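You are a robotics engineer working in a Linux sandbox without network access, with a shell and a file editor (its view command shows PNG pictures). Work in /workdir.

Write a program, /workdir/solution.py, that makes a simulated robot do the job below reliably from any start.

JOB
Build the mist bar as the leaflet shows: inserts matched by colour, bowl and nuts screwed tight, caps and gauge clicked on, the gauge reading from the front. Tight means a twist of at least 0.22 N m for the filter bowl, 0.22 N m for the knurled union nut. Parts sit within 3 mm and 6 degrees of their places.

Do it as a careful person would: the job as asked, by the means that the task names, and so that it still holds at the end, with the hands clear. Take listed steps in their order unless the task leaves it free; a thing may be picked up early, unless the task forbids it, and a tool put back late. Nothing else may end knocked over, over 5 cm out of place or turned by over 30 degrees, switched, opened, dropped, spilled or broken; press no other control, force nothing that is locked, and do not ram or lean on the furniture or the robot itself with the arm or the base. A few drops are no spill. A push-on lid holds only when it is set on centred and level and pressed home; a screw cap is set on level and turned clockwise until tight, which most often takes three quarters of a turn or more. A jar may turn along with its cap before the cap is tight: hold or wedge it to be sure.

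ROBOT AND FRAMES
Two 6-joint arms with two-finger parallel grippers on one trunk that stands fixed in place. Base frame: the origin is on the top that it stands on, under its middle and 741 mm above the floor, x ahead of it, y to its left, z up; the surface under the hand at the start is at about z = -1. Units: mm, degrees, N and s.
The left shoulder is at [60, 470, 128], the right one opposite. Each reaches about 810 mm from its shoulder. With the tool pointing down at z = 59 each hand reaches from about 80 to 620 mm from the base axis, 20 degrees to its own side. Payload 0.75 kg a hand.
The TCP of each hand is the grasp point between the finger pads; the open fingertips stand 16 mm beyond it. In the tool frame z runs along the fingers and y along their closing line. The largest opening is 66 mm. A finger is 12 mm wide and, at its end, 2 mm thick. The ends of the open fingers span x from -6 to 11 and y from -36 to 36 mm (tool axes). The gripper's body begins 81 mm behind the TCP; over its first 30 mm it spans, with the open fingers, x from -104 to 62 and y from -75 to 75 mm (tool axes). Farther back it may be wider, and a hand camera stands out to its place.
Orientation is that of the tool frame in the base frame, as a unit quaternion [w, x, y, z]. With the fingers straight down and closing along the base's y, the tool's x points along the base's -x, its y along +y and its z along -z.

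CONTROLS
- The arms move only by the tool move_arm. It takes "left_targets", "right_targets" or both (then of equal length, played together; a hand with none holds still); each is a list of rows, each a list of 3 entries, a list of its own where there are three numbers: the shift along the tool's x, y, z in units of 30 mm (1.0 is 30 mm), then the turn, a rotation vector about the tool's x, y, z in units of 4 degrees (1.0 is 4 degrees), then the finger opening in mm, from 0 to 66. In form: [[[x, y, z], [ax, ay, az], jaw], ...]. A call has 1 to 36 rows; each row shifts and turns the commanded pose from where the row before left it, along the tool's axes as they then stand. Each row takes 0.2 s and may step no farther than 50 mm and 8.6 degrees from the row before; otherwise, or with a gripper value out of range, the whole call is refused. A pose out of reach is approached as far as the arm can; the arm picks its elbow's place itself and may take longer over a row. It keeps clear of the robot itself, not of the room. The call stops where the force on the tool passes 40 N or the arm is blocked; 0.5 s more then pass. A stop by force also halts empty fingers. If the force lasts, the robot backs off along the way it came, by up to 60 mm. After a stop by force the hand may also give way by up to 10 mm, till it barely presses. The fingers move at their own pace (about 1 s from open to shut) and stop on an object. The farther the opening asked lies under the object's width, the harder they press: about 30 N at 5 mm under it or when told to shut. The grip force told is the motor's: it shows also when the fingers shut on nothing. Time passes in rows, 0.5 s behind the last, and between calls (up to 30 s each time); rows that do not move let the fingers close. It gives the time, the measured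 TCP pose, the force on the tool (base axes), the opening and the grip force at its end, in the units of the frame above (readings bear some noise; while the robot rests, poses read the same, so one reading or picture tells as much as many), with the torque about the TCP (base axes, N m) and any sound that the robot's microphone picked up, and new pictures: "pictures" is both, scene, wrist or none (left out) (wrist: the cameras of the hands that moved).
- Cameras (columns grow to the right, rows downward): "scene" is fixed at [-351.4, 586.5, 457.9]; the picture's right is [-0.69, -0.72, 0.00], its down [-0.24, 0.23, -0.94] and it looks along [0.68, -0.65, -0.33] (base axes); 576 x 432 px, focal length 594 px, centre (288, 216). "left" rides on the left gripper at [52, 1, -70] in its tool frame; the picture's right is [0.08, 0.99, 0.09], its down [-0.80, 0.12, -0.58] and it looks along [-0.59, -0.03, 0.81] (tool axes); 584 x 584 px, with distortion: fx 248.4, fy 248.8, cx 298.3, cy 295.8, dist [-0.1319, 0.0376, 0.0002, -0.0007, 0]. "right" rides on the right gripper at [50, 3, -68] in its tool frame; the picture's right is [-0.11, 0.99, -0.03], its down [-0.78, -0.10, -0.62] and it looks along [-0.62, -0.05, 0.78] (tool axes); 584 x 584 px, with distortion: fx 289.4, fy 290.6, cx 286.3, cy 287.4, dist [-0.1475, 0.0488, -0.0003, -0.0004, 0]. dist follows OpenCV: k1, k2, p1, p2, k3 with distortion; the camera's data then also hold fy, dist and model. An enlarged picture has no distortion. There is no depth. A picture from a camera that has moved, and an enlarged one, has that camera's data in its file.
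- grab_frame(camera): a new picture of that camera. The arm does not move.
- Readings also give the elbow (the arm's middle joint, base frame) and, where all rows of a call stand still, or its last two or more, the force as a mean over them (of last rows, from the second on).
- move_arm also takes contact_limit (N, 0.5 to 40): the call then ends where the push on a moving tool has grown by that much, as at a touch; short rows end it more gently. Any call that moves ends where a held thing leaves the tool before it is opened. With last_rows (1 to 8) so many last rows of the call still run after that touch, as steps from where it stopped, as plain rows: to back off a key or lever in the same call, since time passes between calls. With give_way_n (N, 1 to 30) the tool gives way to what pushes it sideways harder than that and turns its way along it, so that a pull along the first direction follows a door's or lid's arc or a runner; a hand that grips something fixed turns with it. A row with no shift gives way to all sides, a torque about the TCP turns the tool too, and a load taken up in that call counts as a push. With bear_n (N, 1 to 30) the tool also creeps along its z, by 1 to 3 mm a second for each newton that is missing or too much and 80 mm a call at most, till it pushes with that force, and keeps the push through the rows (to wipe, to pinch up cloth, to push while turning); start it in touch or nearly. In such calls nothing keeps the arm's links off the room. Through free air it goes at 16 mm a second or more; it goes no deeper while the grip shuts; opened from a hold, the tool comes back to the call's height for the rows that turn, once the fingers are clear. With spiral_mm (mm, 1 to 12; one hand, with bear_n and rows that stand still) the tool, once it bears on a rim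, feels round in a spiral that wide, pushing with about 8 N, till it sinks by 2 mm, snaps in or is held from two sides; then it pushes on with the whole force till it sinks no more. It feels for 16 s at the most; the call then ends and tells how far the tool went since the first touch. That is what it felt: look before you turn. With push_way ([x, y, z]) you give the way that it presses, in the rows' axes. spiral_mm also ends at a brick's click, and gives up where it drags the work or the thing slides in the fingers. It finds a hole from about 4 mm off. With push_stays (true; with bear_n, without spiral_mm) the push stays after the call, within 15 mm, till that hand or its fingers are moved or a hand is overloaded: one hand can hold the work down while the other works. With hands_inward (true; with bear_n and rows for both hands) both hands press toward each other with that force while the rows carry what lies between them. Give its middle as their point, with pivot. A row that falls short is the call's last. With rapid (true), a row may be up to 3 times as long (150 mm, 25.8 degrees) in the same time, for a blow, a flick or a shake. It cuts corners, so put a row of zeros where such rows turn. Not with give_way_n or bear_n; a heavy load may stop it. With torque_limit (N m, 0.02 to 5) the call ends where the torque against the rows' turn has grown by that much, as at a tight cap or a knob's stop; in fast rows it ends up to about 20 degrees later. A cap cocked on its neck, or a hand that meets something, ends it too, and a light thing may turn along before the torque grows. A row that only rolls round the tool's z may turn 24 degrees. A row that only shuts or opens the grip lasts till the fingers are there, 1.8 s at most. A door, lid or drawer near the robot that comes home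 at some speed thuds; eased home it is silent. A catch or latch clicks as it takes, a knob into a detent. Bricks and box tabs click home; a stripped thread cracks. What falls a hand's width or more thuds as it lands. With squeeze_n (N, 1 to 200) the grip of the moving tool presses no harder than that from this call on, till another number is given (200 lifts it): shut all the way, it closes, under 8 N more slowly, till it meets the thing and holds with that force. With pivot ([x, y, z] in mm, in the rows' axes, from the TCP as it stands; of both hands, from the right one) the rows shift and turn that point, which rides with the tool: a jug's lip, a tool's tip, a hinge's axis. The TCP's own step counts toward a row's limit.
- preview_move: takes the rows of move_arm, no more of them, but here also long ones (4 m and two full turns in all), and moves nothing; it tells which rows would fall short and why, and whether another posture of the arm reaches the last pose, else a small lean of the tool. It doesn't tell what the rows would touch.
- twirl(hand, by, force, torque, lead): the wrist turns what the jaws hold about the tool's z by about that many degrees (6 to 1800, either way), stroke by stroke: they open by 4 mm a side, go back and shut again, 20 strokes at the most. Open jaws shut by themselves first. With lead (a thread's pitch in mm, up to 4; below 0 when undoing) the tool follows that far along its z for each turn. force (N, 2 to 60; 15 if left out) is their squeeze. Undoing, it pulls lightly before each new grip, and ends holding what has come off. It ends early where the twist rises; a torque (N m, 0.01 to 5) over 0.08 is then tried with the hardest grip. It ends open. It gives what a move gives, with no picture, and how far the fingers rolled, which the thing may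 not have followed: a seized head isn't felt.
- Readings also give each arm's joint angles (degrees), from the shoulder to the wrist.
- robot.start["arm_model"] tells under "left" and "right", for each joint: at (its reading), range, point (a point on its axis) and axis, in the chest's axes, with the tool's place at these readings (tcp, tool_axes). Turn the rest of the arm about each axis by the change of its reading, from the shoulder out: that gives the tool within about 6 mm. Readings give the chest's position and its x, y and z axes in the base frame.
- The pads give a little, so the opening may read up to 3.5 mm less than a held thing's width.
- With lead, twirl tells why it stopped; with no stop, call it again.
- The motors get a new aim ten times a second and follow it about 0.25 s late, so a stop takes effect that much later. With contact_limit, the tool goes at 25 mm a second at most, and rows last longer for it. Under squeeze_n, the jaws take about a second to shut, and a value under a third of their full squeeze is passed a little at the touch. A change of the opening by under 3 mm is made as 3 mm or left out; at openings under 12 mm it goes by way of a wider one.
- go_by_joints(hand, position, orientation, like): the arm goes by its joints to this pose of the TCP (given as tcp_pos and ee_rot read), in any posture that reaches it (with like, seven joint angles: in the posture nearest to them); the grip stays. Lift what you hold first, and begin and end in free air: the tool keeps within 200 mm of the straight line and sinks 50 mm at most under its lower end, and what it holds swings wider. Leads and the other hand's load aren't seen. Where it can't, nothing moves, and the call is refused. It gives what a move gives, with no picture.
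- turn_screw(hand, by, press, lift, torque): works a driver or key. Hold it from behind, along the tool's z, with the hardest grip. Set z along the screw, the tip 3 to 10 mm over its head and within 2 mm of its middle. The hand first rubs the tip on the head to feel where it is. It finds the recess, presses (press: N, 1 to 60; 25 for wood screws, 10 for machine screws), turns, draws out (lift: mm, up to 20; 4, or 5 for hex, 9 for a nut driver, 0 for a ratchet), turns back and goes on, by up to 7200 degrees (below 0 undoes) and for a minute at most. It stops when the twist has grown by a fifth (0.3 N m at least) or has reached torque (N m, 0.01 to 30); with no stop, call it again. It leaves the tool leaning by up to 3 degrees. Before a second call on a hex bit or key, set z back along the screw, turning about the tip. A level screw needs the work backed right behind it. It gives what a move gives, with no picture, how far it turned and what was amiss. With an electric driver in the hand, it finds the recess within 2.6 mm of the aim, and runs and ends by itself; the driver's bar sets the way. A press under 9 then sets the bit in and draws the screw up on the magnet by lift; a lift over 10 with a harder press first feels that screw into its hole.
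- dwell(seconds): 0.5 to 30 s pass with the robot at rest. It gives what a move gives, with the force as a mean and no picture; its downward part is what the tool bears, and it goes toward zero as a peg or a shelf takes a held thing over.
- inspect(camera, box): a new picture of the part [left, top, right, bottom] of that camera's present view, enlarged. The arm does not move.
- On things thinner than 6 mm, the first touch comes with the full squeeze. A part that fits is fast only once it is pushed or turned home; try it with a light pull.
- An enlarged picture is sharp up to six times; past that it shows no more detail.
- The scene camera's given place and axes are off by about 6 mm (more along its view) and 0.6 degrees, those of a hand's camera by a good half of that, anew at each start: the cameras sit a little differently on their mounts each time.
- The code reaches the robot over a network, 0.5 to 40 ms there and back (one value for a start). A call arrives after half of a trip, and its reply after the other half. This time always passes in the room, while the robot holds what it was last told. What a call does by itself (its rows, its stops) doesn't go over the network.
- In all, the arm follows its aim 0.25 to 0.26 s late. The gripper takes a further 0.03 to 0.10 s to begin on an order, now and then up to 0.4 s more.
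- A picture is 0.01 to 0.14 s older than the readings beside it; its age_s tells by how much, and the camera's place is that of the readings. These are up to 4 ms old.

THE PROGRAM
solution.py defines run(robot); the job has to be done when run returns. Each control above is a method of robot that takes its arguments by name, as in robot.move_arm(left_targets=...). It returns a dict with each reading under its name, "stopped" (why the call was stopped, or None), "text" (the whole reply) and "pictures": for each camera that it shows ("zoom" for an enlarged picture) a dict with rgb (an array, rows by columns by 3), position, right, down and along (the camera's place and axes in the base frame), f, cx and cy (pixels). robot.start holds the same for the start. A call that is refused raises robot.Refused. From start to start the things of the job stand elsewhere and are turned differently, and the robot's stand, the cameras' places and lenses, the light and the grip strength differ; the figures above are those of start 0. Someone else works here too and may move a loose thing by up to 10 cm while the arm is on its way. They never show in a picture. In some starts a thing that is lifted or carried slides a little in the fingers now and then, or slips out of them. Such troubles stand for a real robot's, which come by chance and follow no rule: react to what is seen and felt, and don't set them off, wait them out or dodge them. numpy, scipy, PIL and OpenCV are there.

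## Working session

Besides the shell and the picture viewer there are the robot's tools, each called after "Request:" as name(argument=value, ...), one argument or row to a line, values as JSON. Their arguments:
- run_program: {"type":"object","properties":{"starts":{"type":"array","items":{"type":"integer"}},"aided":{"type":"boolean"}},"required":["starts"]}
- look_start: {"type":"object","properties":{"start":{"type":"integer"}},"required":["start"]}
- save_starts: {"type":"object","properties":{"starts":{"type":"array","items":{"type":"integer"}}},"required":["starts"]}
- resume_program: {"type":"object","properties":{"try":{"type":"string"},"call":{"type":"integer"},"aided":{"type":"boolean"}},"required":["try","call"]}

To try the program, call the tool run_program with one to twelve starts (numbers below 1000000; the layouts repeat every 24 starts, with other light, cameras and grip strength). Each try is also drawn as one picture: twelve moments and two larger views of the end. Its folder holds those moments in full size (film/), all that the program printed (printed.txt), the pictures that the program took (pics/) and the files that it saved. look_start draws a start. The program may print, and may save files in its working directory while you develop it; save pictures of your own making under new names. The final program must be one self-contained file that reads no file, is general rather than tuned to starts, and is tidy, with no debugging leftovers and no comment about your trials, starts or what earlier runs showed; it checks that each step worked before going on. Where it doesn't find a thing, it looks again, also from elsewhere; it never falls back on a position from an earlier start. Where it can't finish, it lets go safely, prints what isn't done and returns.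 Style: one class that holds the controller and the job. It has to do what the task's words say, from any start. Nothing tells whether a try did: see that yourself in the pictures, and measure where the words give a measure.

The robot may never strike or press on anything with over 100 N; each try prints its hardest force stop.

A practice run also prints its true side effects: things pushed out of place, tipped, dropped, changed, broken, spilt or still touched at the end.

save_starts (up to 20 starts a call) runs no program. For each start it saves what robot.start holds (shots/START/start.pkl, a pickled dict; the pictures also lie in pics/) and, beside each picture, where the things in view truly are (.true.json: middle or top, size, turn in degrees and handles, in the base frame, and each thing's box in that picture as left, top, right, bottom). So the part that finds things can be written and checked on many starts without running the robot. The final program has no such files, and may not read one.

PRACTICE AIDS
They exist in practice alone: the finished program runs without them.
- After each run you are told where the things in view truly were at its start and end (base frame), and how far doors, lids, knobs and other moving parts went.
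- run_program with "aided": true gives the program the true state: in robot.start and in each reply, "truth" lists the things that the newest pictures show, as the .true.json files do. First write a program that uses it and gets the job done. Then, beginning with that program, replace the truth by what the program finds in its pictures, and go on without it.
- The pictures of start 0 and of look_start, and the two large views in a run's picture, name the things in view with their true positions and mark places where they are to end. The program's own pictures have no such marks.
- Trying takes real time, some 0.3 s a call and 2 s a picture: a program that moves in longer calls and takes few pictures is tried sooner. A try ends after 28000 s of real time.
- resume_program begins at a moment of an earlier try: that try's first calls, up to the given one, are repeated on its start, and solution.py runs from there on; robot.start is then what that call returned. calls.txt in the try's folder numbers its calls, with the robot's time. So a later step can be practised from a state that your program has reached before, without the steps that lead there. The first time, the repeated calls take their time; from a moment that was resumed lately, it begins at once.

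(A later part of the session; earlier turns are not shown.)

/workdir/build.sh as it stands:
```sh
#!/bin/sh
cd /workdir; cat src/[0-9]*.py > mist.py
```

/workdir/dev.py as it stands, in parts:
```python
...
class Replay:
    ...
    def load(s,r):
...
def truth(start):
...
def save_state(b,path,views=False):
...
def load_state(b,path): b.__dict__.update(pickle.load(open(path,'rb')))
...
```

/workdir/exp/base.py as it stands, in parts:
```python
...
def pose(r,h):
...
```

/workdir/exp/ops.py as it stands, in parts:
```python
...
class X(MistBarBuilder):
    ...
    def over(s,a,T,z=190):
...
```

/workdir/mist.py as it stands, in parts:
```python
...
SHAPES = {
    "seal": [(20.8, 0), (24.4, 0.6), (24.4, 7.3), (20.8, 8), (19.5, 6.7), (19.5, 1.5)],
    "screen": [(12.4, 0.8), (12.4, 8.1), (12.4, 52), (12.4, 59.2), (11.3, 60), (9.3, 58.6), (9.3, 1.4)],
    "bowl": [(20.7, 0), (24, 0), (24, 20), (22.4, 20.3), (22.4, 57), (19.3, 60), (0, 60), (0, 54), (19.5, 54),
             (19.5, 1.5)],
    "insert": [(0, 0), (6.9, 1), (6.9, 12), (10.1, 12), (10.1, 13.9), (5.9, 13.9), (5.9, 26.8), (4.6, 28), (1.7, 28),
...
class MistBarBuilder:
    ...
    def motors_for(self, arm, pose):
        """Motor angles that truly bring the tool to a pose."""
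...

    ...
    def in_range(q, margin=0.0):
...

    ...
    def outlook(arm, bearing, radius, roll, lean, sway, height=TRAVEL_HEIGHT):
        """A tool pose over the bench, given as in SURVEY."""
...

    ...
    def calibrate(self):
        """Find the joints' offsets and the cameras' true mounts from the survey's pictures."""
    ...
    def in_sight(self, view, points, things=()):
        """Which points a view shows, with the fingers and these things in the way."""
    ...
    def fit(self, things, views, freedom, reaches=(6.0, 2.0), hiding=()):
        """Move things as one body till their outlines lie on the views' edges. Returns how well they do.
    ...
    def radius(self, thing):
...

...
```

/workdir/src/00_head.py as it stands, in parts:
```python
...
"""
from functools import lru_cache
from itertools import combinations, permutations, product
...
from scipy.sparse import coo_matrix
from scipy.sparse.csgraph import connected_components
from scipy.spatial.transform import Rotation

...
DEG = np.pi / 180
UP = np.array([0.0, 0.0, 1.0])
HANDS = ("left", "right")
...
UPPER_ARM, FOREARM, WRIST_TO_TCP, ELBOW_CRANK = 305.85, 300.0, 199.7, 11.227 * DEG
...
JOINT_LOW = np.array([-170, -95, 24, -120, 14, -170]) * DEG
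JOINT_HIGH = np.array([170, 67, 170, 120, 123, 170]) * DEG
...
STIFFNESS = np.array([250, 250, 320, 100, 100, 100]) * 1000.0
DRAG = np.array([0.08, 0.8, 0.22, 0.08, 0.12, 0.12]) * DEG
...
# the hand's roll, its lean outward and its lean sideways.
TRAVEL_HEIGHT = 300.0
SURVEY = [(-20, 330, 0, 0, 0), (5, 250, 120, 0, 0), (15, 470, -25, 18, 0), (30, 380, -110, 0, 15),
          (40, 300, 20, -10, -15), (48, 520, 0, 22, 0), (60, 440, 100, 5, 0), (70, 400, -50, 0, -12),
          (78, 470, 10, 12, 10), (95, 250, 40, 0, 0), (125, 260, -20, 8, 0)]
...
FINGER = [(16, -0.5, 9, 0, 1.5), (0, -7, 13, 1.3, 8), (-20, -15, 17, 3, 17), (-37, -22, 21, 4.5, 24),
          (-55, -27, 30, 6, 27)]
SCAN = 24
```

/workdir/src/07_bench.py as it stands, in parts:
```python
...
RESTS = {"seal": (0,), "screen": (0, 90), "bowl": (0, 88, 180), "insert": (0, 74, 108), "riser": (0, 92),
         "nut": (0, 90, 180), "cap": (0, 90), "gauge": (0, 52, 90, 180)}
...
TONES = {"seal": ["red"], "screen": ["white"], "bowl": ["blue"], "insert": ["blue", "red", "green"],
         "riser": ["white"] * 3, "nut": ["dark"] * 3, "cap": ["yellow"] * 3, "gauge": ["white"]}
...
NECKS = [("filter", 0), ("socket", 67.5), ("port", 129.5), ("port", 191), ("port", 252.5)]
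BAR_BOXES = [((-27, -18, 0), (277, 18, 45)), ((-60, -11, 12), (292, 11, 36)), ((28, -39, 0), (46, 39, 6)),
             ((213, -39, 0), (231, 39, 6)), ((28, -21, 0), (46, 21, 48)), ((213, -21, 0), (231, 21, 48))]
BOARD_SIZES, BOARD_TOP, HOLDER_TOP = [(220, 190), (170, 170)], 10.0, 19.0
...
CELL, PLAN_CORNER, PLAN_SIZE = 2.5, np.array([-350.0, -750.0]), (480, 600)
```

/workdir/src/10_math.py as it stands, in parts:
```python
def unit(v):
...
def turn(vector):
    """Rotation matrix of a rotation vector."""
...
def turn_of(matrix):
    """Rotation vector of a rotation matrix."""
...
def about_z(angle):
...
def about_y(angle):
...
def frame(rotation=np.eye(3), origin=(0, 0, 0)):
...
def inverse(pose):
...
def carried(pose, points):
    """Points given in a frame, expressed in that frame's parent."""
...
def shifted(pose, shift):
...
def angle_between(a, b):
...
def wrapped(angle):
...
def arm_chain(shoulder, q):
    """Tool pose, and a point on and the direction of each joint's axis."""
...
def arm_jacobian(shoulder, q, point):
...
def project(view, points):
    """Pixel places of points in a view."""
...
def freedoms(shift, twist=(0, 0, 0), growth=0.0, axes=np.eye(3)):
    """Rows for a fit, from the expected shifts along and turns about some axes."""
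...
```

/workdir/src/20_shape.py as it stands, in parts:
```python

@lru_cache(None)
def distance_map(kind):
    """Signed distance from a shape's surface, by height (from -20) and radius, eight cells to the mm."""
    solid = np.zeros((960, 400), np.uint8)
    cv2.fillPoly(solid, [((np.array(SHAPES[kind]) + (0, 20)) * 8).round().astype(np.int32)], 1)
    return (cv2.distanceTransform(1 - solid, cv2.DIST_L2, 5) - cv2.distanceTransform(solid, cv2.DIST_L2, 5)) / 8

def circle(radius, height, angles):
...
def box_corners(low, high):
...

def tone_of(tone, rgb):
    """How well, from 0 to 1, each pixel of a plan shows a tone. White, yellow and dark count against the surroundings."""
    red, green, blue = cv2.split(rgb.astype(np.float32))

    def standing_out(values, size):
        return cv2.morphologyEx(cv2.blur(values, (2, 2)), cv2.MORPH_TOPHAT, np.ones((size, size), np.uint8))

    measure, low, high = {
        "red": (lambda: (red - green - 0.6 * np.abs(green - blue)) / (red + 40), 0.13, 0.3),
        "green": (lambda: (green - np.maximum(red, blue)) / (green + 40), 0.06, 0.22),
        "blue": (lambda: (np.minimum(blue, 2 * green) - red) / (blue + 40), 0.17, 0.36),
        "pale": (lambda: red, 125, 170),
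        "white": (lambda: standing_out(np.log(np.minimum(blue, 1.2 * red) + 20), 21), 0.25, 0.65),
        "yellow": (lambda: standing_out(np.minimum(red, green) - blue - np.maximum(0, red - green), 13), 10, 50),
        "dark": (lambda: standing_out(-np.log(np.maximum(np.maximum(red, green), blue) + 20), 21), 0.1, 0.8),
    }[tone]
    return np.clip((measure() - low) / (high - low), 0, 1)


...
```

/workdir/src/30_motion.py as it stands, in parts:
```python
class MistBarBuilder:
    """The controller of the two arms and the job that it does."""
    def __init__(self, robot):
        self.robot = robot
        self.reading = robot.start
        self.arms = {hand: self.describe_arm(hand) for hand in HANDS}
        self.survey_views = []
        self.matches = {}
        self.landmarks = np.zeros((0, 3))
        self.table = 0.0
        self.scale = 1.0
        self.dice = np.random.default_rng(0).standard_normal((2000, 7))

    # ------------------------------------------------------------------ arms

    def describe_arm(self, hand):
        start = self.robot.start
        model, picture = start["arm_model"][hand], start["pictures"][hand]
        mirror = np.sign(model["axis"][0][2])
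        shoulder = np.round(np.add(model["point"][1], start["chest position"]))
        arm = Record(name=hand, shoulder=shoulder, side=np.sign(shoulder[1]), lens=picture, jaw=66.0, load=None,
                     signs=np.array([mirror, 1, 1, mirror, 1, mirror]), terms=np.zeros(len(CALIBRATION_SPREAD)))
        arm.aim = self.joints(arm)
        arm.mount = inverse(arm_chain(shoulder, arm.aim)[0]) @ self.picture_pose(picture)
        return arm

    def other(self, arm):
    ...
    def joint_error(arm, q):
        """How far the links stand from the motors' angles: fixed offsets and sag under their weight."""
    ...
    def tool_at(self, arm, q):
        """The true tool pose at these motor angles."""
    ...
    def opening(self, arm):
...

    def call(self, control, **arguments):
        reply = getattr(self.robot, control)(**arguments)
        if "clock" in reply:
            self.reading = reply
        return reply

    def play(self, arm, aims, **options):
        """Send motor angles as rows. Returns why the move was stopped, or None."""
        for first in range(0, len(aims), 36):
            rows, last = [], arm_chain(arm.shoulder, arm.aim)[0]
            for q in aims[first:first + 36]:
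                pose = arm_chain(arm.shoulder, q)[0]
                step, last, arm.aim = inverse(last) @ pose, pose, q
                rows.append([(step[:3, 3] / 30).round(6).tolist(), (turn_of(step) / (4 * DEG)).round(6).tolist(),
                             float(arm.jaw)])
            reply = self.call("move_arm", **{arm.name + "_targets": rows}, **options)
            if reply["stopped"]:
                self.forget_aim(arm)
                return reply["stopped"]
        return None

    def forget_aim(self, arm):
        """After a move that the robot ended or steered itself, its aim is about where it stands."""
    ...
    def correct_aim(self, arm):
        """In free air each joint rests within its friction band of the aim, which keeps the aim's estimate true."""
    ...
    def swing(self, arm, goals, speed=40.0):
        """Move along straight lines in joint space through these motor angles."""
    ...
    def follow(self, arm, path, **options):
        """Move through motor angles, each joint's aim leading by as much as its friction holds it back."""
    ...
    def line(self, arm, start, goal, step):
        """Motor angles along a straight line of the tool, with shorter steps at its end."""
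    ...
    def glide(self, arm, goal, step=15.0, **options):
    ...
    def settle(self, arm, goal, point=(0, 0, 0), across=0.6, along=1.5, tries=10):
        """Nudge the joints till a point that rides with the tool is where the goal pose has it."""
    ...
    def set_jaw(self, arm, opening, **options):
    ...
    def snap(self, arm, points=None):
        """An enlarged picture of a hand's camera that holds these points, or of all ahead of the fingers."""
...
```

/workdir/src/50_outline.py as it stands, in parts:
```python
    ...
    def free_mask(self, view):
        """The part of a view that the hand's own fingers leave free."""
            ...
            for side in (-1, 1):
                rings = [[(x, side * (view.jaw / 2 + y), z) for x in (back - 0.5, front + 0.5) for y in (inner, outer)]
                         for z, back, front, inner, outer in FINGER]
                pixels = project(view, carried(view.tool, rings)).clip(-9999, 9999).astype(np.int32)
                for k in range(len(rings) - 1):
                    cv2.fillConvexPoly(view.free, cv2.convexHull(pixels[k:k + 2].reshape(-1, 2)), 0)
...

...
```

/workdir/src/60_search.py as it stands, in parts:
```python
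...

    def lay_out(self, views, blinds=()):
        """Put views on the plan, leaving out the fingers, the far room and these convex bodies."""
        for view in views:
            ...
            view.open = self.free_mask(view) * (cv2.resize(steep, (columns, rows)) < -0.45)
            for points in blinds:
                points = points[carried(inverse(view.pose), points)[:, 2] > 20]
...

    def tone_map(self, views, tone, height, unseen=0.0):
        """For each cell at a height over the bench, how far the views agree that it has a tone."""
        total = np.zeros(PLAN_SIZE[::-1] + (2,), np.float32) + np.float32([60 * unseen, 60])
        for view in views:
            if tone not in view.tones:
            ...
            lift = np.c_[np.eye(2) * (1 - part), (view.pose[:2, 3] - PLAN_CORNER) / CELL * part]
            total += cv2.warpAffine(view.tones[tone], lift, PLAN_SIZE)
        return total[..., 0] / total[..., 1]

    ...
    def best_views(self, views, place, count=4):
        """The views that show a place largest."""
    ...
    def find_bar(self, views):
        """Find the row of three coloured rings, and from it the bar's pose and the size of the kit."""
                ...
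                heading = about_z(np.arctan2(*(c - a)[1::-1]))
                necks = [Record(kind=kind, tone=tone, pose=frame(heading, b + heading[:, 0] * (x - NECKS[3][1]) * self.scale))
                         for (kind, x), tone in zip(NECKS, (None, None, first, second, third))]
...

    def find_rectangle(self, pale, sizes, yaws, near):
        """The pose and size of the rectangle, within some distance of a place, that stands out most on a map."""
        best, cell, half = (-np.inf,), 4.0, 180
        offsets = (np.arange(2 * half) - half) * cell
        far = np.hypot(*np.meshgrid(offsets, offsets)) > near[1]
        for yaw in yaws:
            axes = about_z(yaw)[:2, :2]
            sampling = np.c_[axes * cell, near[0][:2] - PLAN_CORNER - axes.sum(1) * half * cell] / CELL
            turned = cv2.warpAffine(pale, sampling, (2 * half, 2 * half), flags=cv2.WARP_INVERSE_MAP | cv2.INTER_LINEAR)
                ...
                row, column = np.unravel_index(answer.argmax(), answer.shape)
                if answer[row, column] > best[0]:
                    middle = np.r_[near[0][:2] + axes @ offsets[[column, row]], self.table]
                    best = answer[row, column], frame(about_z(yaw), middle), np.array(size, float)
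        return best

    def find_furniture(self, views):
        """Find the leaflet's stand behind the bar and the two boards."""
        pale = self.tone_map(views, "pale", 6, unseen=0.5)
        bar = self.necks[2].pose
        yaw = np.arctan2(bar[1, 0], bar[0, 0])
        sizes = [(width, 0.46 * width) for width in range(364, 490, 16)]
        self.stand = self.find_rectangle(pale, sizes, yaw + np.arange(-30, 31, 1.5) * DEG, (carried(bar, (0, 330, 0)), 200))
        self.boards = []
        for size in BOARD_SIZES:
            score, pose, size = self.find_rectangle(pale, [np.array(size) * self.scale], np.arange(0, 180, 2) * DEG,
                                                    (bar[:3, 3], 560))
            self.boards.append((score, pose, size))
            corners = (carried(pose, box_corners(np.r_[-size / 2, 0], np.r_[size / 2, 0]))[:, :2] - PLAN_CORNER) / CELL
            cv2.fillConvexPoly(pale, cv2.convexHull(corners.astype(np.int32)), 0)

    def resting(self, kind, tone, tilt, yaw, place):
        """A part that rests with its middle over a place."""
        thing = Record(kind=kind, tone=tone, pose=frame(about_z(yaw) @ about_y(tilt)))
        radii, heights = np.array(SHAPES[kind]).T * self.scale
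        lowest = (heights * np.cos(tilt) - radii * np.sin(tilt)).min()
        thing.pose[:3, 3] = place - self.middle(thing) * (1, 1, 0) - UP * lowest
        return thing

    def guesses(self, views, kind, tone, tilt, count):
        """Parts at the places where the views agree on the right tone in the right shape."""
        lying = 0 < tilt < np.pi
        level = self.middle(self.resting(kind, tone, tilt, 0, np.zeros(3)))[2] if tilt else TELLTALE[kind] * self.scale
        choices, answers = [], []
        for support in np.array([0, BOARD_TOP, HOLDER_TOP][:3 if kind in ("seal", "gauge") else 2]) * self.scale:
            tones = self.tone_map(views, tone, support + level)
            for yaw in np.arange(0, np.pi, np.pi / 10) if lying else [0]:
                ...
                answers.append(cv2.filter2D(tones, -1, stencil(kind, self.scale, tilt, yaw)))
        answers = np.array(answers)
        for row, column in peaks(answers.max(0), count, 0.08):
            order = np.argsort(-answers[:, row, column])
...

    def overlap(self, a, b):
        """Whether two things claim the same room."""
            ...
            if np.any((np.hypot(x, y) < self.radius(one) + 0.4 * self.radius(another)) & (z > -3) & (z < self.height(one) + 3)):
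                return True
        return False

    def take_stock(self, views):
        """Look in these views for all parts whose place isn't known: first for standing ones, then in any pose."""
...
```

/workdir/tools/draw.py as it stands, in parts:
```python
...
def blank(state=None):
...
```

```bash
cd /workdir && cat runs/029_start0/solution.py | cut -c1-330; tail -22 runs/029_start0/out.txt | cut -c1-170; grep -l "45\*DEG" runs/02*/solution.py
```

```text
import sys; sys.path.insert(0,'/workdir/exp')
from ops import *
def run(robot):
    s=b=resumed(robot,'/workdir/runs/027_start0/state.pkl',X); b.setup(); a=b.arms['left']; fil,seal,scr,t=b.things
    try:
        a.load=None; c=t.pose[:3,3].copy(); c[:2]=fil.pose[:2,3]+[.5,0]
        def Q(z,roll):
            q=s.motors_for(a,s.down(a,np.r_[c[:2],z+38+16])); q[5]=roll*DEG; return q
        z=c[2]
        for k in range(6):
            s.set_jaw(a,58); s.correct_aim(a); q=a.aim.copy(); q[5]=-160*DEG; s.play(a,list(np.linspace(a.aim,q,16)[1:])); T=s.tool_at(a,Q(z,-160)); s.settle(a,T)
            v=s.look(a,t); sc=s.fit([t],[v],FR(1,1,2),(3,1.2),[fil,seal]); P('bowl',sc,t.pose[:3,3]); z=t.pose[2,3]; s.keep(v,[t,seal],'b')
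            a.jaw=0; s.play(a,[a.aim],squeeze_n=200); s.show(a,'shut',T); z0=s.tool(a)[2,3]-54
            q=a.aim.copy(); q[5]=160*DEG; st=s.play(a,list(np.linspace(a.aim,q,23)[1:]),torque_limit=.2); s.show(a,'turned',T); P(s.joints(a)[5]/DEG)
            if st: break
        for k in range(7):
            q=a.aim.copy(); q[5]+=1.5*DEG; s.play(a,[q,q]); s.show(a,'more',T); P(s.joints(a)[5]/DEG,q[5]/DEG)
        s.forget_aim(a); s.set_jaw(a,58); v=s.look(a,t); sc=s.fit([t],[v],FR(1,1,2),(3,1.2),[fil,seal]); P('bowl',sc,t.pose[:3,3]); s.keep(v,[t,seal],'b')
    finally: b.done()
25 shut dx [-0.22 -0.05 -0.74] rot [0.23 0.2  0.27] F [4.6, -9.2, 0.2] [0.05, 0.14, 0.04] o 43.7 30.5 {}
26 turned dx [-0.23 -0.14 -1.32] rot [ 0.14  0.03 41.  ] F [2.0, -5.1, -9.7] [0.2, 0.02, 0.05] o 43.5 29.8 {}
158.96940988250125
bowl 0.5345730587252672 [273.77  88.81  56.85]
31 shut dx [-0.44  0.35  0.57] rot [ 0.14 -0.03  0.28] F [1.5, -0.8, 2.8] [-0.03, -0.1, -0.05] o 42.4 29.7 {}
32 turned dx [ 1.87  1.32 -0.7 ] rot [ -0.14  -0.48 108.57] F [2.2, -0.5, 0.4] [-0.22, -0.17, -0.4] o 42.7 28.1 {'stopped': 'stopped in row 20 (left hand): the torque gre
91.41410795762575
33 more dx [ 1.79  1.23 -0.71] rot [ -0.12  -0.35 108.92] F [2.2, -0.3, 1.4] [0.28, -0.11, -0.07] o 42.4 27.0 {}
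91.13099784609666 92.91410795762575
34 more dx [ 1.89  1.24 -0.71] rot [ -0.06  -0.24 108.87] F [1.9, -0.4, 1.6] [0.2, -0.05, 0.31] o 42.4 27.2 {}
91.27598409144986 94.41410795762573
35 more dx [ 1.72  1.15 -0.71] rot [  0.05   0.04 107.93] F [0.1, 1.5, 0.1] [0.02, -0.13, 0.47] o 42.4 27.4 {}
92.37875210825909 95.91410795762573
36 more dx [ 1.71  1.15 -0.72] rot [  0.08   0.08 106.87] F [-0.8, 3.2, 0.0] [-0.24, -0.11, 0.56] o 42.4 26.9 {}
93.47204004098519 97.41410795762573
37 more dx [ 1.81  1.26 -0.71] rot [  0.1    0.01 105.57] F [0.4, 1.3, -0.4] [-0.13, -0.04, 0.63] o 42.4 28.1 {}
94.75198994017853 98.91410795762573
38 more dx [ 2.1   1.44 -0.71] rot [  0.03  -0.13 104.33] F [1.8, 0.1, -0.2] [0.12, 0.13, 0.63] o 42.7 28.6 {}
95.92741644982944 100.41410795762572
39 more dx [ 2.51  1.55 -0.81] rot [ -0.09  -0.34 102.4 ] F [1.3, 0.8, -1.3] [0.24, 0.16, 0.59] o 42.7 28.4 {}
97.76041217771645 101.91410795762572
bowl 0.4825657786236528 [273.64  88.79  55.59]
```

```bash
cd /workdir && python3 - <<'E'
import re
p='src/00_head.py'; s=open(p).read()
s=s.replace("TRAVEL_HEIGHT = 300.0","TRAVEL_HEIGHT = 335.0")
s=s.replace("from scipy.sparse.csgraph import connected_components\n","from scipy.sparse.csgraph import connected_components, dijkstra\nfrom scipy.spatial import Delaunay, cKDTree\n")
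s=s.replace("""          (-55, -27, 30, 6, 27)]
SCAN = 24
""","""          (-55, -27, 30, 6, 27)]
# The rest of the hand, as boxes in the tool frame.
HAND_BOXES = [((-35, -75, -112), (33, 75, -78)), ((-112, -24, -140), (-35, 24, -92)), ((33, -10, -93), (62, 10, -70)),
              ((-35, -30, -220), (25, 30, -110))]
SPINS = np.arange(36) * 10 * DEG
SCAN = 24
""")
open(p,'w').write(s)
p='src/07_bench.py'; s=open(p).read()
s+='''
# How a part is held and fitted. pinch: the grip's height over its foot; aside: the grip's distance from its axis;
# meets: the heights of its foot where it passes onto something; seat: that height at the end, and tight: after
# screwing; squeeze and push: forces in N; pad: the opening with which the fingertips can press on its top.
HANDLING = {
    "seal": Record(pinch=8.6, aside=21.95, width=4.9, squeeze=15, meets=[69], seat=49, tight=None, push=25, pad=43),
    "screen": Record(pinch=42, aside=0, width=24.4, squeeze=15, meets=[75], seat=50, tight=None, push=12, pad=20),
    "bowl": Record(pinch=40, aside=0, width=44.8, squeeze=200, meets=[110, 69], seat=63.5, tight=56.6, push=4, pad=0),
    "insert": Record(pinch=20.5, aside=0, width=11.8, squeeze=25, meets=[63], seat=51.5, tight=None, push=8, pad=0),
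    "riser": Record(pinch=40, aside=0, width=16.8, squeeze=25, meets=[79], seat=65, tight=None, push=8, pad=0),
    "nut": Record(pinch=10.5, aside=0, width=30.8, squeeze=200, meets=[135, 110, 68], seat=60, tight=54.3, push=0, pad=24),
    "cap": Record(pinch=7.5, aside=0, width=18, squeeze=200, meets=[135], seat=124.2, tight=None, push=20, pad=0),
    "gauge": Record(pinch=26, aside=0, width=40, squeeze=200, meets=[63], seat=52, tight=None, push=20, pad=34),
}
CLICKING = ("cap", "gauge")
PITCH = 2.0
TIGHT_TORQUE = 0.22
# Seen from above, the needle at rest points this far from the bar's x when the gauge reads from the front.
NEEDLE = -135 * DEG
# The angles in degrees between the hand and a part's axis: for fitting it, and for turning it over on the bench.
FITTING_TILTS = [0, 10, -10, 20, -20]
TURNING_TILTS = [38, -38, 48, -48, 60, -60, 90, -90, 135, -135]
'''
open(p,'w').write(s)
p='src/20_shape.py'; s=open(p).read()
s=s.replace('''def tone_of(''','''def box_surface(low, high, spacing):
    marks = [np.linspace(a, b, int((b - a) / spacing) + 2) for a, b in zip(low, high)]
    points = np.stack(np.meshgrid(*marks), -1).reshape(-1, 3)
    return points[((points == low) | (points == high)).any(1)]


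def lathe(profile, spacing):
    """Points on the surface that a profile of radii and heights sweeps."""
    corners = np.array(profile, float)
    marks = np.vstack([np.linspace(a, b, int(np.linalg.norm(b - a) / spacing) + 2)[1:]
                       for a, b in zip(corners[:-1], corners[1:])])
    return np.vstack([circle(r, z, np.linspace(0, 2 * np.pi, int(6.3 * r / spacing) + 2)[1:]) for r, z in marks])


def finger_corners(jaw, side):
    """The corners of each section of a finger, in the tool frame."""
    return np.array([[(x, side * (jaw / 2 + y), z) for x in (back - 0.5, front + 0.5) for y in (inner, outer)]
                     for z, back, front, inner, outer in FINGER])


def tone_of(''',1)
open(p,'w').write(s)
p='src/50_outline.py'; s=open(p).read()
s=s.replace('''                rings = [[(x, side * (view.jaw / 2 + y), z) for x in (back - 0.5, front + 0.5) for y in (inner, outer)]
                         for z, back, front, inner, outer in FINGER]
                pixels = project(view, carried(view.tool, rings)).clip(-9999, 9999).astype(np.int32)
                for k in range(len(rings) - 1):''','''                pixels = project(view, carried(view.tool, finger_corners(view.jaw, side)))
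                pixels = pixels.clip(-9999, 9999).astype(np.int32)
                for k in range(len(FINGER) - 1):''')
open(p,'w').write(s)
E
./build.sh; python3 - <<'E'
import sys; sys.path.insert(0,'/workdir/tools')
from draw import *
b=blank('/workdir/state/v0.pkl')
for a in list(b.arms.values())[:1]:
    a.terms*=0
    for s in SURVEY+[(0,260,0,0,0),(0,260,0,8,0),(40,430,0,8,0)]:
        q=b.motors_for(a,b.outlook(a,*s)); print(s,b.in_range(q),(q/DEG).round())
for n in range(24):
    for t in truth(n):
        if t['name']=='leaflet': print(n,t)
import json,glob
for n in (0,1,3,11,12,13,14,18,19,22):
    b=blank(f'/workdir/state/v{n}.pkl'); S={}
    for v in b.survey_views:
        for t in v.truth or []:
            if t['name'] not in('filter seal','filter screen','flow insert','riser tube','filter bowl','pressure gauge','knurled union nut','mist cap'): S[t['name'],tuple(t['centre'])]=(t['size'],t['yaw'])
    print(n,S)
E
```

```text
(-20, 330, 0, 0, 0) True [ 20.  -2.  72.   0. 110.  -0.]
(5, 250, 120, 0, 0) True [  -5.  -17.   87.    0.  110. -120.]
(15, 470, -25, 18, 0) True [-15.  15.  51.  -0.  96.  25.]
(30, 380, -110, 0, 15) True [-22.   9.  59. -16. 113. 111.]
(40, 300, 20, -10, -15) True [-49.  -1.  73.  15. 120. -21.]
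(48, 520, 0, 22, 0) True [-48.  26.  35.  -0.  98.   0.]
(60, 440, 100, 5, 0) True [ -60.   20.   41.   -0.  114. -100.]
(70, 400, -50, 0, -12) True [-76.  14.  51.  13. 115.  50.]
(78, 470, 10, 12, 10) True [-73.  22.  40. -11. 107.  -9.]
(95, 250, 40, 0, 0) True [-95. -17.  87.   0. 110. -40.]
(125, 260, -20, 8, 0) True [-125.  -21.   90.   -0.  102.   20.]
(0, 260, 0, 0, 0) True [  0. -15.  86.   0. 110.   0.]
(0, 260, 0, 8, 0) True [  0. -21.  90.   0. 102.   0.]
(40, 430, 0, 8, 0) True [-40.  14.  51.  -0. 107.   0.]
17 {'name': 'leaflet', 'centre': [564.0, -5.0, 117.0], 'size': [394.0, 181.0, 249.0], 'yaw': -92.0, 'tilt': 0, 'foot_top_z': [-7.0, 242.0], 'box': [302, 263, 569, 501]}
0 {}
1 {}
3 {}
11 {}
12 {}
13 {}
14 {}
18 {}
19 {}
22 {}
```

```bash
cd /workdir && python3 - <<'E'
p='src/60_search.py'; s=open(p).read()
s=s.replace('''    def lay_out(self, views, blinds=()):
        """Put views on the plan, leaving out the fingers, the far room and these convex bodies."""''','''    def lay_out(self, views):
        """Put views on the plan, leaving out the fingers, the far room and the known fixtures."""''')
s=s.replace("for points in blinds:","for points in self.fixtures:")
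s=s.replace('''        total = np.zeros(PLAN_SIZE[::-1] + (2,), np.float32) + np.float32([60 * unseen, 60])
''','''        total = np.zeros(PLAN_SIZE[::-1] + (2,), np.float32) + np.float32([90 * unseen, 90])
''')
s=s.replace('''            total += cv2.warpAffine(view.tones[tone], lift, PLAN_SIZE)
''','''            weight = np.float32(view.focal / (view.pose[2, 3] - self.table)) ** 2
            total += cv2.warpAffine(view.tones[tone], lift, PLAN_SIZE) * weight
''')
s=s.replace("Record(kind=kind, tone=tone, pose=frame(heading, b + heading[:, 0] * (x - NECKS[3][1]) * self.scale))","Record(kind=kind, tone=tone, parts=[],\n                                pose=frame(heading, b + heading[:, 0] * (x - NECKS[3][1]) * self.scale))")
a=s.index("    def find_furniture"); b=s.index("    def resting")
s=s[:a]+'''    def find_furniture(self, views):
        """Find the leaflet's stand behind the bar and the two boards, and note all that stands fixed."""
        pale = self.tone_map(views, "pale", 6, unseen=0.5)
        bar = self.necks[2].pose
        yaws = np.arctan2(bar[1, 0], bar[0, 0]) + np.arange(-30, 31, 1.5) * DEG
        sizes = [(width, 0.46 * width) for width in range(364, 490, 16)]
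        stand = self.find_rectangle(pale, sizes, yaws, carried(bar, (0, 330, 0)), 200)
        width, depth = stand.size
        ridge = (0.365 * width - depth / 2, min(0.64 * width, 295))
        section = np.vstack([np.linspace((side * (depth / 2 + 4), 0), ridge, 24) for side in (-1, 1)])
        tent = [(x, y, z) for x in np.linspace(-1, 1, 32) * (width / 2 + 5) for y, z in section]
        self.fixtures = [carried(stand.pose, tent)]
        self.fixtures += [carried(self.necks[0].pose, box_surface(*box, 4) * self.scale) for box in BAR_BOXES]
        self.fixtures += [lathe(ARM_BASE, 10) + arm.shoulder * (1, 1, 0) for arm in self.arms.values()]
        mast = lathe([(22, 110), (26, 500)], 10)
        self.fixtures += [lathe(MAST_BASE, 6), mast - np.outer(mast[:, 2] - 110, (MAST_LEAN, 0, 0))]
        for size in BOARD_SIZES:
            board = self.find_rectangle(pale, [np.array(size) * self.scale], np.arange(0, 180, 2) * DEG, bar[:3, 3], 560)
            board.corners = carried(board.pose, box_corners(np.r_[-board.size / 2, 0], np.r_[board.size / 2, 0]))
            cells = (board.corners[:, :2] - PLAN_CORNER) / CELL
            cv2.fillConvexPoly(pale, cv2.convexHull(cells.astype(np.int32)), 0)
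            self.boards.append(board)

    def floor(self, points, margin=3.0):
        """The height of the bench, or of a board on it, under points."""
        on_board = [(np.abs(carried(inverse(board.pose), points)[..., :2]) < board.size / 2 + margin).all(-1)
                    for board in self.boards]
        return self.table + np.any(on_board, 0) * BOARD_TOP * self.scale

'''+s[b:]
s=s.replace('''    def find_rectangle(self, pale, sizes, yaws, near):
        """The pose and size of the rectangle, within some distance of a place, that stands out most on a map."""
        best, cell, half = (-np.inf,), 4.0, 180''','''    def find_rectangle(self, pale, sizes, yaws, place, distance):
        """The pose and size of the rectangle, within some distance of a place, that stands out most on a map."""
        best, cell, half = Record(score=-np.inf), 4.0, 180''')
s=s.replace("> near[1]","> distance").replace("near[0][:2]","place[:2]").replace("> best[0]:","> best.score:")
s=s.replace("best = answer[row, column], frame(about_z(yaw), middle), np.array(size, float)","best = Record(score=answer[row, column], pose=frame(about_z(yaw), middle), size=np.array(size))")
s=s.replace('''        answers = np.array(answers)
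        for row''','''        answers = np.array(answers) * self.in_reach
        for row''')
a=s.index("    def take_stock")
s=s[:a]+'''    def placed(self, but=None):
        """The necks, and the parts that rest at a known place."""
        held = [arm.load for arm in self.arms.values()] + [but]
        return self.necks + [part for part in self.parts
                             if part.pose is not None and not any(part is other for other in held)]

    @staticmethod
    def resting_freedom(part, shift, yaw):
        """How a resting part's pose may be off: one that lies may also be turned."""
        x, y, z = part.pose[:3, 2]
        return freedoms(shift, (0, 0.3 * yaw, yaw) if abs(z) < 0.9 else (0, 0, 0), axes=about_z(np.arctan2(y, x)))

    def take_stock(self, views, parts):
        """Look in these views for parts whose place isn't known: first for standing ones, then in any pose."""
        found = []
        for standing, least in ((True, 0.58), (False, 0.42)):
            for kind, tone in sorted({(part.kind, part.tone) for part in parts if part.pose is None}):
                for tilt in RESTS[kind][:1] if standing else RESTS[kind][1:]:
                    for guess in self.guesses(views, kind, tone, tilt * DEG, 8 if standing else 5):
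                        if any(self.overlap(guess, thing) for thing in self.placed()):
                            continue
                        best = self.best_views(views, self.middle(guess))
                        score = self.fit([guess], best, self.resting_freedom(guess, (4, 4, 4), 0.2), (8, 4, 2))
                        doubts = sum(np.linalg.norm(self.middle(guess) - place) < 15
                                     for missed, place in self.misses if missed == kind)
                        guess.worth = score + 0.3 * guess.likeness - 0.08 * (doubts + (len(best) < 2))
                        found.append(guess)
            for guess in sorted(found, key=lambda guess: -guess.worth):
                free = [part for part in parts if part.pose is None and (part.kind, part.tone) == (guess.kind, guess.tone)]
                if free and guess.worth > least and not any(self.overlap(guess, thing) for thing in self.placed()):
                    free[0].pose = guess.pose

    def look_around(self, place, span):
        """Views of a patch of the bench from three sides."""
        arm = min(self.arms.values(), key=lambda arm: np.linalg.norm(arm.shoulder - place))
        x, y, _ = place - arm.shoulder
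        lean = np.interp(np.hypot(x, y), (150, 450, 650), (-8, 8, 28))
        arm.jaw, views = 66.0, []
        for more, sway in ((0, 20), (18, 0), (0, -20)):
            rotation = self.outlook(arm, -arm.side * np.arctan2(y, x) / DEG, 0, 0, lean + more, sway)[:3, :3]
            poses = [frame(rotation, place - rotation @ (25, 0, back)) for back in np.arange(1.7 * span, 480, 40)]
            obstacles = self.obstacles()
            clear = (pose for pose in poses if self.clearance(arm, self.reachable(arm, pose), arm.jaw, obstacles) > 20)
            self.travel(arm, next(clear, poses[-1]))
            views.append(self.snap(arm, place + circle(span, 20, np.arange(12) * np.pi / 6)))
        self.lay_out(views)
        return views

    def survey(self):
        """Picture the bench from above, calibrate the arms and find the bar, the furniture and the parts."""
        for arm in self.arms.values():
            self.swing(arm, [self.reachable(arm, self.raised(self.tool(arm), TRAVEL_HEIGHT)), self.parking(arm)])
        for change in np.array([(0, 0, 0, 0, 0), (8, -25, 30, 3, 0), (-7, -45, -30, 5, 0)]):
            for arm in self.arms.values():
                arm.jaw = 0.0
                for outlook in SURVEY + change:
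                    self.swing(arm, [self.reachable(arm, self.outlook(arm, *outlook))])
                    self.survey_views.append(self.snap(arm))
                self.swing(arm, [self.parking(arm)])
            if self.calibrate() < 1.0:
                levels = self.landmarks[:, 2]
                self.table = float(np.median(levels[np.abs(levels + 4) < 12]))
                self.lay_out(self.survey_views)
                if self.find_bar(self.survey_views):
                    break
        else:
            raise RuntimeError("the bar isn't found")
        self.find_furniture(self.survey_views)
        self.lay_out(self.survey_views)
        views = list(self.survey_views)
        for board in self.boards:
            views += self.look_around(board.pose[:3, 3], 135)
        self.take_stock(views, self.parts)

    def search(self, parts):
        """Look for parts of unknown place: where they were seen last, then all over the bench."""
        bar = self.necks[2].pose
        last = [place * (1, 1, 0) for kind, place in self.misses[-1:]]
        ring = [place + offset for place in last for offset in circle(170, 0, np.arange(4) * np.pi / 2)]
        bench = [carried(bar, (x, y, 0)) for x in (0, 220, 440, -220, -440) for y in (-130, 110)]
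        for place, span in [(place, 130) for place in last] + [(place, 170) for place in ring + bench]:
            if any(part.pose is None for part in parts):
                self.take_stock(self.look_around(place, span), parts)
        for part in parts:
            if part.pose is None:
                raise RuntimeError(f"a {part.kind} isn't found")
'''
open(p,'w').write(s)

p='src/00_head.py'; s=open(p).read()
s=s.replace("SPINS =",'''# The robot's own parts on the bench, as profiles: the base of each arm, and that of the leaning mast between them.
ARM_BASE = [(120, 0), (110, 12), (70, 12), (70, 60), (55, 62), (50, 220)]
MAST_BASE, MAST_LEAN = [(56, 0), (54, 56), (43, 58), (43, 112), (22, 114)], 0.4
SPINS =''')
open(p,'w').write(s)

p='src/30_motion.py'; s=open(p).read()
s=s.replace('''        self.scale = 1.0
''','''        self.scale = 1.0
        self.necks, self.boards, self.fixtures = [], [], []
        self.parts = [Record(kind=kind, tone=tone, pose=None, neck=None) for kind in TONES for tone in TONES[kind]]
        self.misses = []
        cells = PLAN_CORNER + CELL * np.dstack(np.meshgrid(*map(np.arange, PLAN_SIZE)))
        self.in_reach = np.any([np.linalg.norm(cells - arm.shoulder[:2], axis=2) < 730 for arm in self.arms.values()], 0)
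        self.in_reach &= np.abs(cells[..., 1]) < 650
''',1)
s=s.replace('''jaw=66.0, load=None,
                     signs''','''jaw=66.0, load=None,
                     grip=None, signs''').replace('''mirror, 1, mirror]), terms=''','''mirror, 1, mirror]),
                     terms=''')
s=s.replace('''                self.forget_aim(arm)
                return reply["stopped"]''','''                self.forget_aim(arm)
                if arm.load and ("left the tool" in reply["stopped"] or "nothing" in reply["stopped"]):
                    self.lose_load(arm)
                return reply["stopped"]''')
s=s.replace('''                return True
            slope =''','''                return True
            if self.push_on(arm) > 22:
                break
            slope =''')
s=s.replace('''    def call(self''','''    def push_on(self, arm):
        """The upward force on the tool."""
        return self.reading[arm.name + "_force"][2]

    def call(self''',1)
open(p,'w').write(s)
E
cat > src/70_plan.py <<'E'

    # ------------------------------------------------------------------ keeping clear

    def obstacles(self, but=None):
        """Points on all that stands on the bench."""
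        return np.vstack(self.fixtures + [carried(thing.pose, skin(thing.kind) * self.scale) for thing in self.placed(but)])

    def clearance(self, arm, q, jaw, obstacles, loaded=False):
        """How far the hand, the forearm and perhaps the load keep from obstacles and the bench, beyond a margin."""
        tool, joints, _ = arm_chain(arm.shoulder, q + self.joint_error(arm, q))
        local = (obstacles - tool[:3, 3]) @ tool[:3, :3]
        body = local[(local[:, 2] < -30) & (np.abs(local[:, 1]) < 120)]
        near = local[(local[:, 2] < 110) & (np.abs(local[:, 0]) < 80) & (np.abs(local[:, 1]) < 100)]
        gaps = [np.maximum(low - body, body - high).max(1) - 7 for low, high in HAND_BOXES]
        x, y, z = near[:, 0], np.abs(near[:, 1]) - jaw / 2, near[:, 2]
        levels, *faces = np.array(FINGER[::-1]).T
        back, front, inner, outer = (np.interp(z, levels, face) for face in faces)
        gaps.append(np.max([back - x, x - front, inner - y, y - outer, z - 16, -80 - z], 0) - 2.5)
        high = obstacles[obstacles[:, 2] > min(joints[2:4, 2]) - 90] - joints[2]
        forearm = unit(joints[3] - joints[2])
        gaps.append(np.linalg.norm(high - np.outer(np.clip(high @ forearm, 0, FOREARM), forearm), axis=1) - 45)
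        for corners, margin in ((finger_corners(jaw, 1), 0), (finger_corners(jaw, -1), 0), (HAND_CORNERS, 6)):
            corners = carried(tool, corners.reshape(-1, 3))
            gaps.append(corners[:, 2] - self.floor(corners) - margin)
        if loaded and arm.load:
            x, y, z = carried(inverse(arm.grip), near).T
            gaps.append(np.max([np.hypot(x, y) - self.radius(arm.load), -z, z - self.height(arm.load)], 0) - 2.5)
        return np.concatenate(gaps + [[30.0]]).min()

    @staticmethod
    def raised(pose, height):
        return shifted(pose, UP * max(0.0, height - pose[2, 3]))

    def reachable(self, arm, pose):
        """Motor angles for a pose, drawn in toward the shoulder and leaned as far as the arm needs."""
        inward = unit((arm.shoulder - pose[:3, 3]) * (1, 1, 0))
        for drawn in range(0, 400, 8):
            q = self.motors_for(arm, shifted(pose, inward * drawn))
            if q[2] > JOINT_LOW[2]:
                break
        return np.clip(q, JOINT_LOW, JOINT_HIGH)

    def parking(self, arm):
        return self.reachable(arm, self.outlook(arm, 0, 260, 0, 0, 0))

    def route_room(self, arm, route, obstacles):
        """The least room along a route, where more is asked the farther the tool is from both of its ends."""
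        corners = [arm.aim] + route
        path = np.vstack([np.linspace(a, b, int(np.abs((b - a) * (1, 1, 1, 1, 1, 0.3)).max() / (2.5 * DEG)) + 2)
                          for a, b in zip(corners[:-1], corners[1:])])
        places = np.array([arm_chain(arm.shoulder, q)[0][:3, 3] for q in path])
        asked = np.clip(0.3 * np.linalg.norm(places[:, None] - places[[0, -1]], axis=2).min(1), 0, 22)
        jaw = max(self.opening(arm), arm.jaw)
        room = np.array([self.clearance(arm, q, jaw, obstacles, loaded=True) for q in path]) - asked
        return room.min() - min(room[0], room[-1], 6)

    def route_to(self, arm, end):
        """Swing to motor angles by the lowest route that keeps clear."""
        obstacles, best = self.obstacles(), (-np.inf, None)
        ends = self.tool(arm), self.tool_at(arm, end)
        for height in (0, 150, 195, 240, 290, 350, 400):
            route = [self.reachable(arm, self.raised(pose, height)) for pose in ends if pose[2, 3] < height] + [end]
            room = self.route_room(arm, route, obstacles)
            if room > best[0] + 0.5:
                best = room, route
            if room > -1:
                break
        stopped = self.swing(arm, best[1])
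        if stopped:
            raise RuntimeError(stopped)

    def park(self, arm):
        if np.abs(self.joints(arm) - self.parking(arm)).max() > 8 * DEG:
            self.route_to(arm, self.parking(arm))

    def travel(self, arm, goal):
        """Bring one hand to a pose, or as near as it gets, with the other one out of the way."""
        self.park(self.other(arm))
        self.route_to(arm, self.reachable(arm, goal))

    # ------------------------------------------------------------------ choosing grips

    def width(self, part):
        return HANDLING[part.kind].width * self.scale

    def grip_on(self, part, tilt, spin, offset=3.0):
        """A part's pose in the tool frame, with the hand tilted against its axis and spun about it."""
        how, rotation = HANDLING[part.kind], about_y(np.pi + tilt * DEG)
        depth = 8 if part.kind == "bowl" else 12 if abs(tilt) < 30 else 13.5
        origin = (offset, 0, depth) - rotation @ (0, how.aside, how.pinch) * self.scale
        return frame(rotation @ about_z(-spin), origin)

    @staticmethod
    def backed(tool, distance):
        """A tool pose drawn back upward, square to the fingers' closing line."""
        return shifted(tool, unit(UP - tool[:3, 1] * tool[2, 1]) * distance)

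    def awkwardness(self, arm, tool, jaw, rise, obstacles):
        """A cost for coming down to a tool pose from some way above it: for little room, and for joints near their ends."""
        if tool[2, 2] > -0.45 or abs(tool[2, 1]) > 0.55:
            return np.inf
        ends = [self.motors_for(arm, self.backed(tool, back)) for back in (0, rise)]
        slack = min(np.minimum(q - JOINT_LOW, JOINT_HIGH - q).min() for q in ends) / DEG
        room = np.inf
        for q in np.linspace(*ends, int(rise / 30) + 2) if slack > 0 else ():
            room = min(room, self.clearance(arm, q, jaw, obstacles))
            if room < -1.5:
                break
        if slack <= 0 or room < -1.5:
            return np.inf
        return (np.interp(room, (-1.5, 0, 2, 10), (25, 6, 2, 0)) + np.interp(slack, (0, 5, 20), (8, 3, 0))
                + 15 * abs(tool[2, 1]) + abs(ends[0][3]) + 0.2 * abs(ends[0][5]))

    def spin_costs(self, arm, part, pose, tilt, rise, offset=3.0):
        """The awkwardness of holding a part at a pose, for each of the spins."""
        obstacles = self.obstacles(but=part)
        obstacles = obstacles[np.linalg.norm(obstacles[:, :2] - pose[:2, 3], axis=1) < 130 + 1.3 * obstacles[:, 2] + abs(tilt)]
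        tools = [pose @ inverse(self.grip_on(part, tilt, spin, offset)) for spin in SPINS]
        return np.array([self.awkwardness(arm, tool, self.width(part) + 8, rise, obstacles) for tool in tools])

    def seat_of(self, part, neck):
        """A part's pose when it has been set on its neck."""
        return neck.pose @ frame(about_z(NEEDLE), UP * HANDLING[part.kind].seat * self.scale)

    def free_spots(self, part):
        """Bare places on the bench where a part can be set down: in easy reach of either arm, and of both."""
        obstacles, shoulders = self.obstacles(but=part), np.array([arm.shoulder[:2] for arm in self.arms.values()])
        spots = np.array(list(product(np.arange(-100, 620, 12.0), np.arange(-480, 481, 12.0), [self.table])))
        bench = Delaunay(np.vstack([obstacles[obstacles[:, 2] < 5], *[board.corners for board in self.boards]])[:, :2])
        spots = spots[(bench.find_simplex(spots[:, :2]) >= 0) & (self.floor(spots, self.radius(part) + 20) <= self.table)]
        room = cKDTree(obstacles[:, :2]).query(spots[:, :2])[0] - self.radius(part)
        costs = np.interp(room, (10, 25, 70), (500, 40, 0)) + 0.04 * np.linalg.norm(spots - part.pose[:3, 3], axis=1)
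        strain = np.interp(np.linalg.norm(spots[:, None, :2] - shoulders, axis=2), (150, 330, 450, 560, 900),
                           (60, 0, 0, 25, 400))
        chosen = []
        for reach in 2 * [*strain.T, strain.sum(1)]:
            chosen.append(spots[np.argmin(costs + reach)])
            costs += 30 * (np.linalg.norm(spots - chosen[-1], axis=1) < 70)
        return chosen

    def cheapest_move(self, part, poses, tilts, rise):
        """The first move on the cheapest way of a part from the first of these poses to the last, by way of the others."""
        rises = [30] * (len(poses) - 1) + [rise]
        costs, moves = np.full((len(poses), len(poses)), np.inf), {}
        for arm, tilt in product(self.arms.values(), tilts):
            spins = [self.spin_costs(arm, part, pose, tilt, up) for pose, up in zip(poses, rises)
                     if pose is not poses[-1] or tilt in FITTING_TILTS]
            for (i, take), (j, give) in permutations(enumerate(spins), 2):
                a, b = [(take + give).argmin()] * 2 if part.kind == "gauge" else (take.argmin(), give.argmin())
                cost = 25 + take[a] + give[b] + 0.4 * min(abs(tilt), 25)
                if cost < costs[i, j]:
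                    costs[i, j] = cost
                    moves[i, j] = Record(arm=arm, grip=self.grip_on(part, tilt, SPINS[a]), last=j == len(poses) - 1,
                                         goal=poses[j] @ frame(about_z(SPINS[b] - SPINS[a])))
        totals, onward = dijkstra(np.where(np.isfinite(costs), costs, 0).T.copy(), indices=len(poses) - 1,
                                  return_predecessors=True)
        return totals[0], moves.get((0, onward[0]))

    def plan_move(self, part, neck):
        """The next move of a part toward its neck: straight there if a hand can, else to a better pose on the bench."""
        how, seat = HANDLING[part.kind], self.seat_of(part, neck)
        rise = (how.meets[0] - how.seat) * self.scale + 14
        for tilts, enough in (([0], 36), (FITTING_TILTS, 56)):
            cost, move = self.cheapest_move(part, [part.pose, seat], tilts, rise)
            if cost < enough:
                return move
        spots = self.free_spots(part)
        standing = [self.resting(part.kind, part.tone, 0, 2.0 * k, spot) for k, spot in enumerate(spots)]
        lying = [self.resting(part.kind, part.tone, tilt * DEG, np.arctan2(*(arm.shoulder - spot)[1::-1]) + yaw, spot)
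                 for tilt in RESTS[part.kind][1:2] for arm, spot in zip(self.arms.values(), spots) for yaw in (2.2, np.pi, -2.2)]
        upright = part.pose[2, 2] > 0.95
        for rests, tilts, enough in ((standing, FITTING_TILTS + ([] if upright else TURNING_TILTS[:6]), 95),
                                     (standing + lying, FITTING_TILTS + TURNING_TILTS, np.inf)):
            cost, move = self.cheapest_move(part, [part.pose] + [rest.pose for rest in rests] + [seat], tilts, rise)
            if cost < enough:
                return move
        raise RuntimeError(f"no hand can take the {part.kind} where it is")

    def plan_strokes(self, part):
        """The arm, the tilt, and the first and last spin of the longest clockwise stroke that keeps clear."""
        best = Record(worth=0)
        for tilt, arm in product(FITTING_TILTS, self.arms.values()):
            if best.worth > 20 - 0.7 * abs(tilt):
                break
            costs = self.spin_costs(arm, part, part.pose, tilt, 20, offset=0)
            rolls = [self.motors_for(arm, part.pose @ inverse(self.grip_on(part, tilt, spin, 0)))[5] for spin in SPINS]
            for first, length in product(range(len(SPINS)), range(3, 25)):
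                run = first - np.arange(length + 1)
                worth = (min(length, 9) + 0.3 * length + 10) - 0.7 * abs(tilt) - costs[run].max()
                if worth > best.worth and np.abs(np.diff(np.take(rolls, run))).max() < 1:
                    best = Record(worth=worth, arm=arm, tilt=tilt, spins=SPINS[first] - np.array([0, length * SPINS[1]]))
        if not best.worth:
            raise RuntimeError(f"no hand has room to turn the {part.kind}")
        return best.arm, best.tilt, best.spins
E
python3 - <<'E'
p='/workdir/src/20_shape.py'; s=open(p).read()
s=s.replace('''def finger_corners(''','''@lru_cache(None)
def skin(kind):
    return lathe(SHAPES[kind] + SHAPES[kind][:1], 4.5)


def finger_corners(''',1)
open(p,'w').write(s)
p='/workdir/src/00_head.py'; s=open(p).read()
s=s.replace("# The robot's own parts","HAND_CORNERS = np.array([list(product(*zip(*box))) for box in HAND_BOXES])\n# The robot's own parts")
open(p,'w').write(s)
E
cat > src/80_handle.py <<'E'

    # ------------------------------------------------------------------ close looks

    def look(self, arm, things, margin):
        """An enlarged picture of things, with some room around them."""
        angles = np.arange(8) * np.pi / 4
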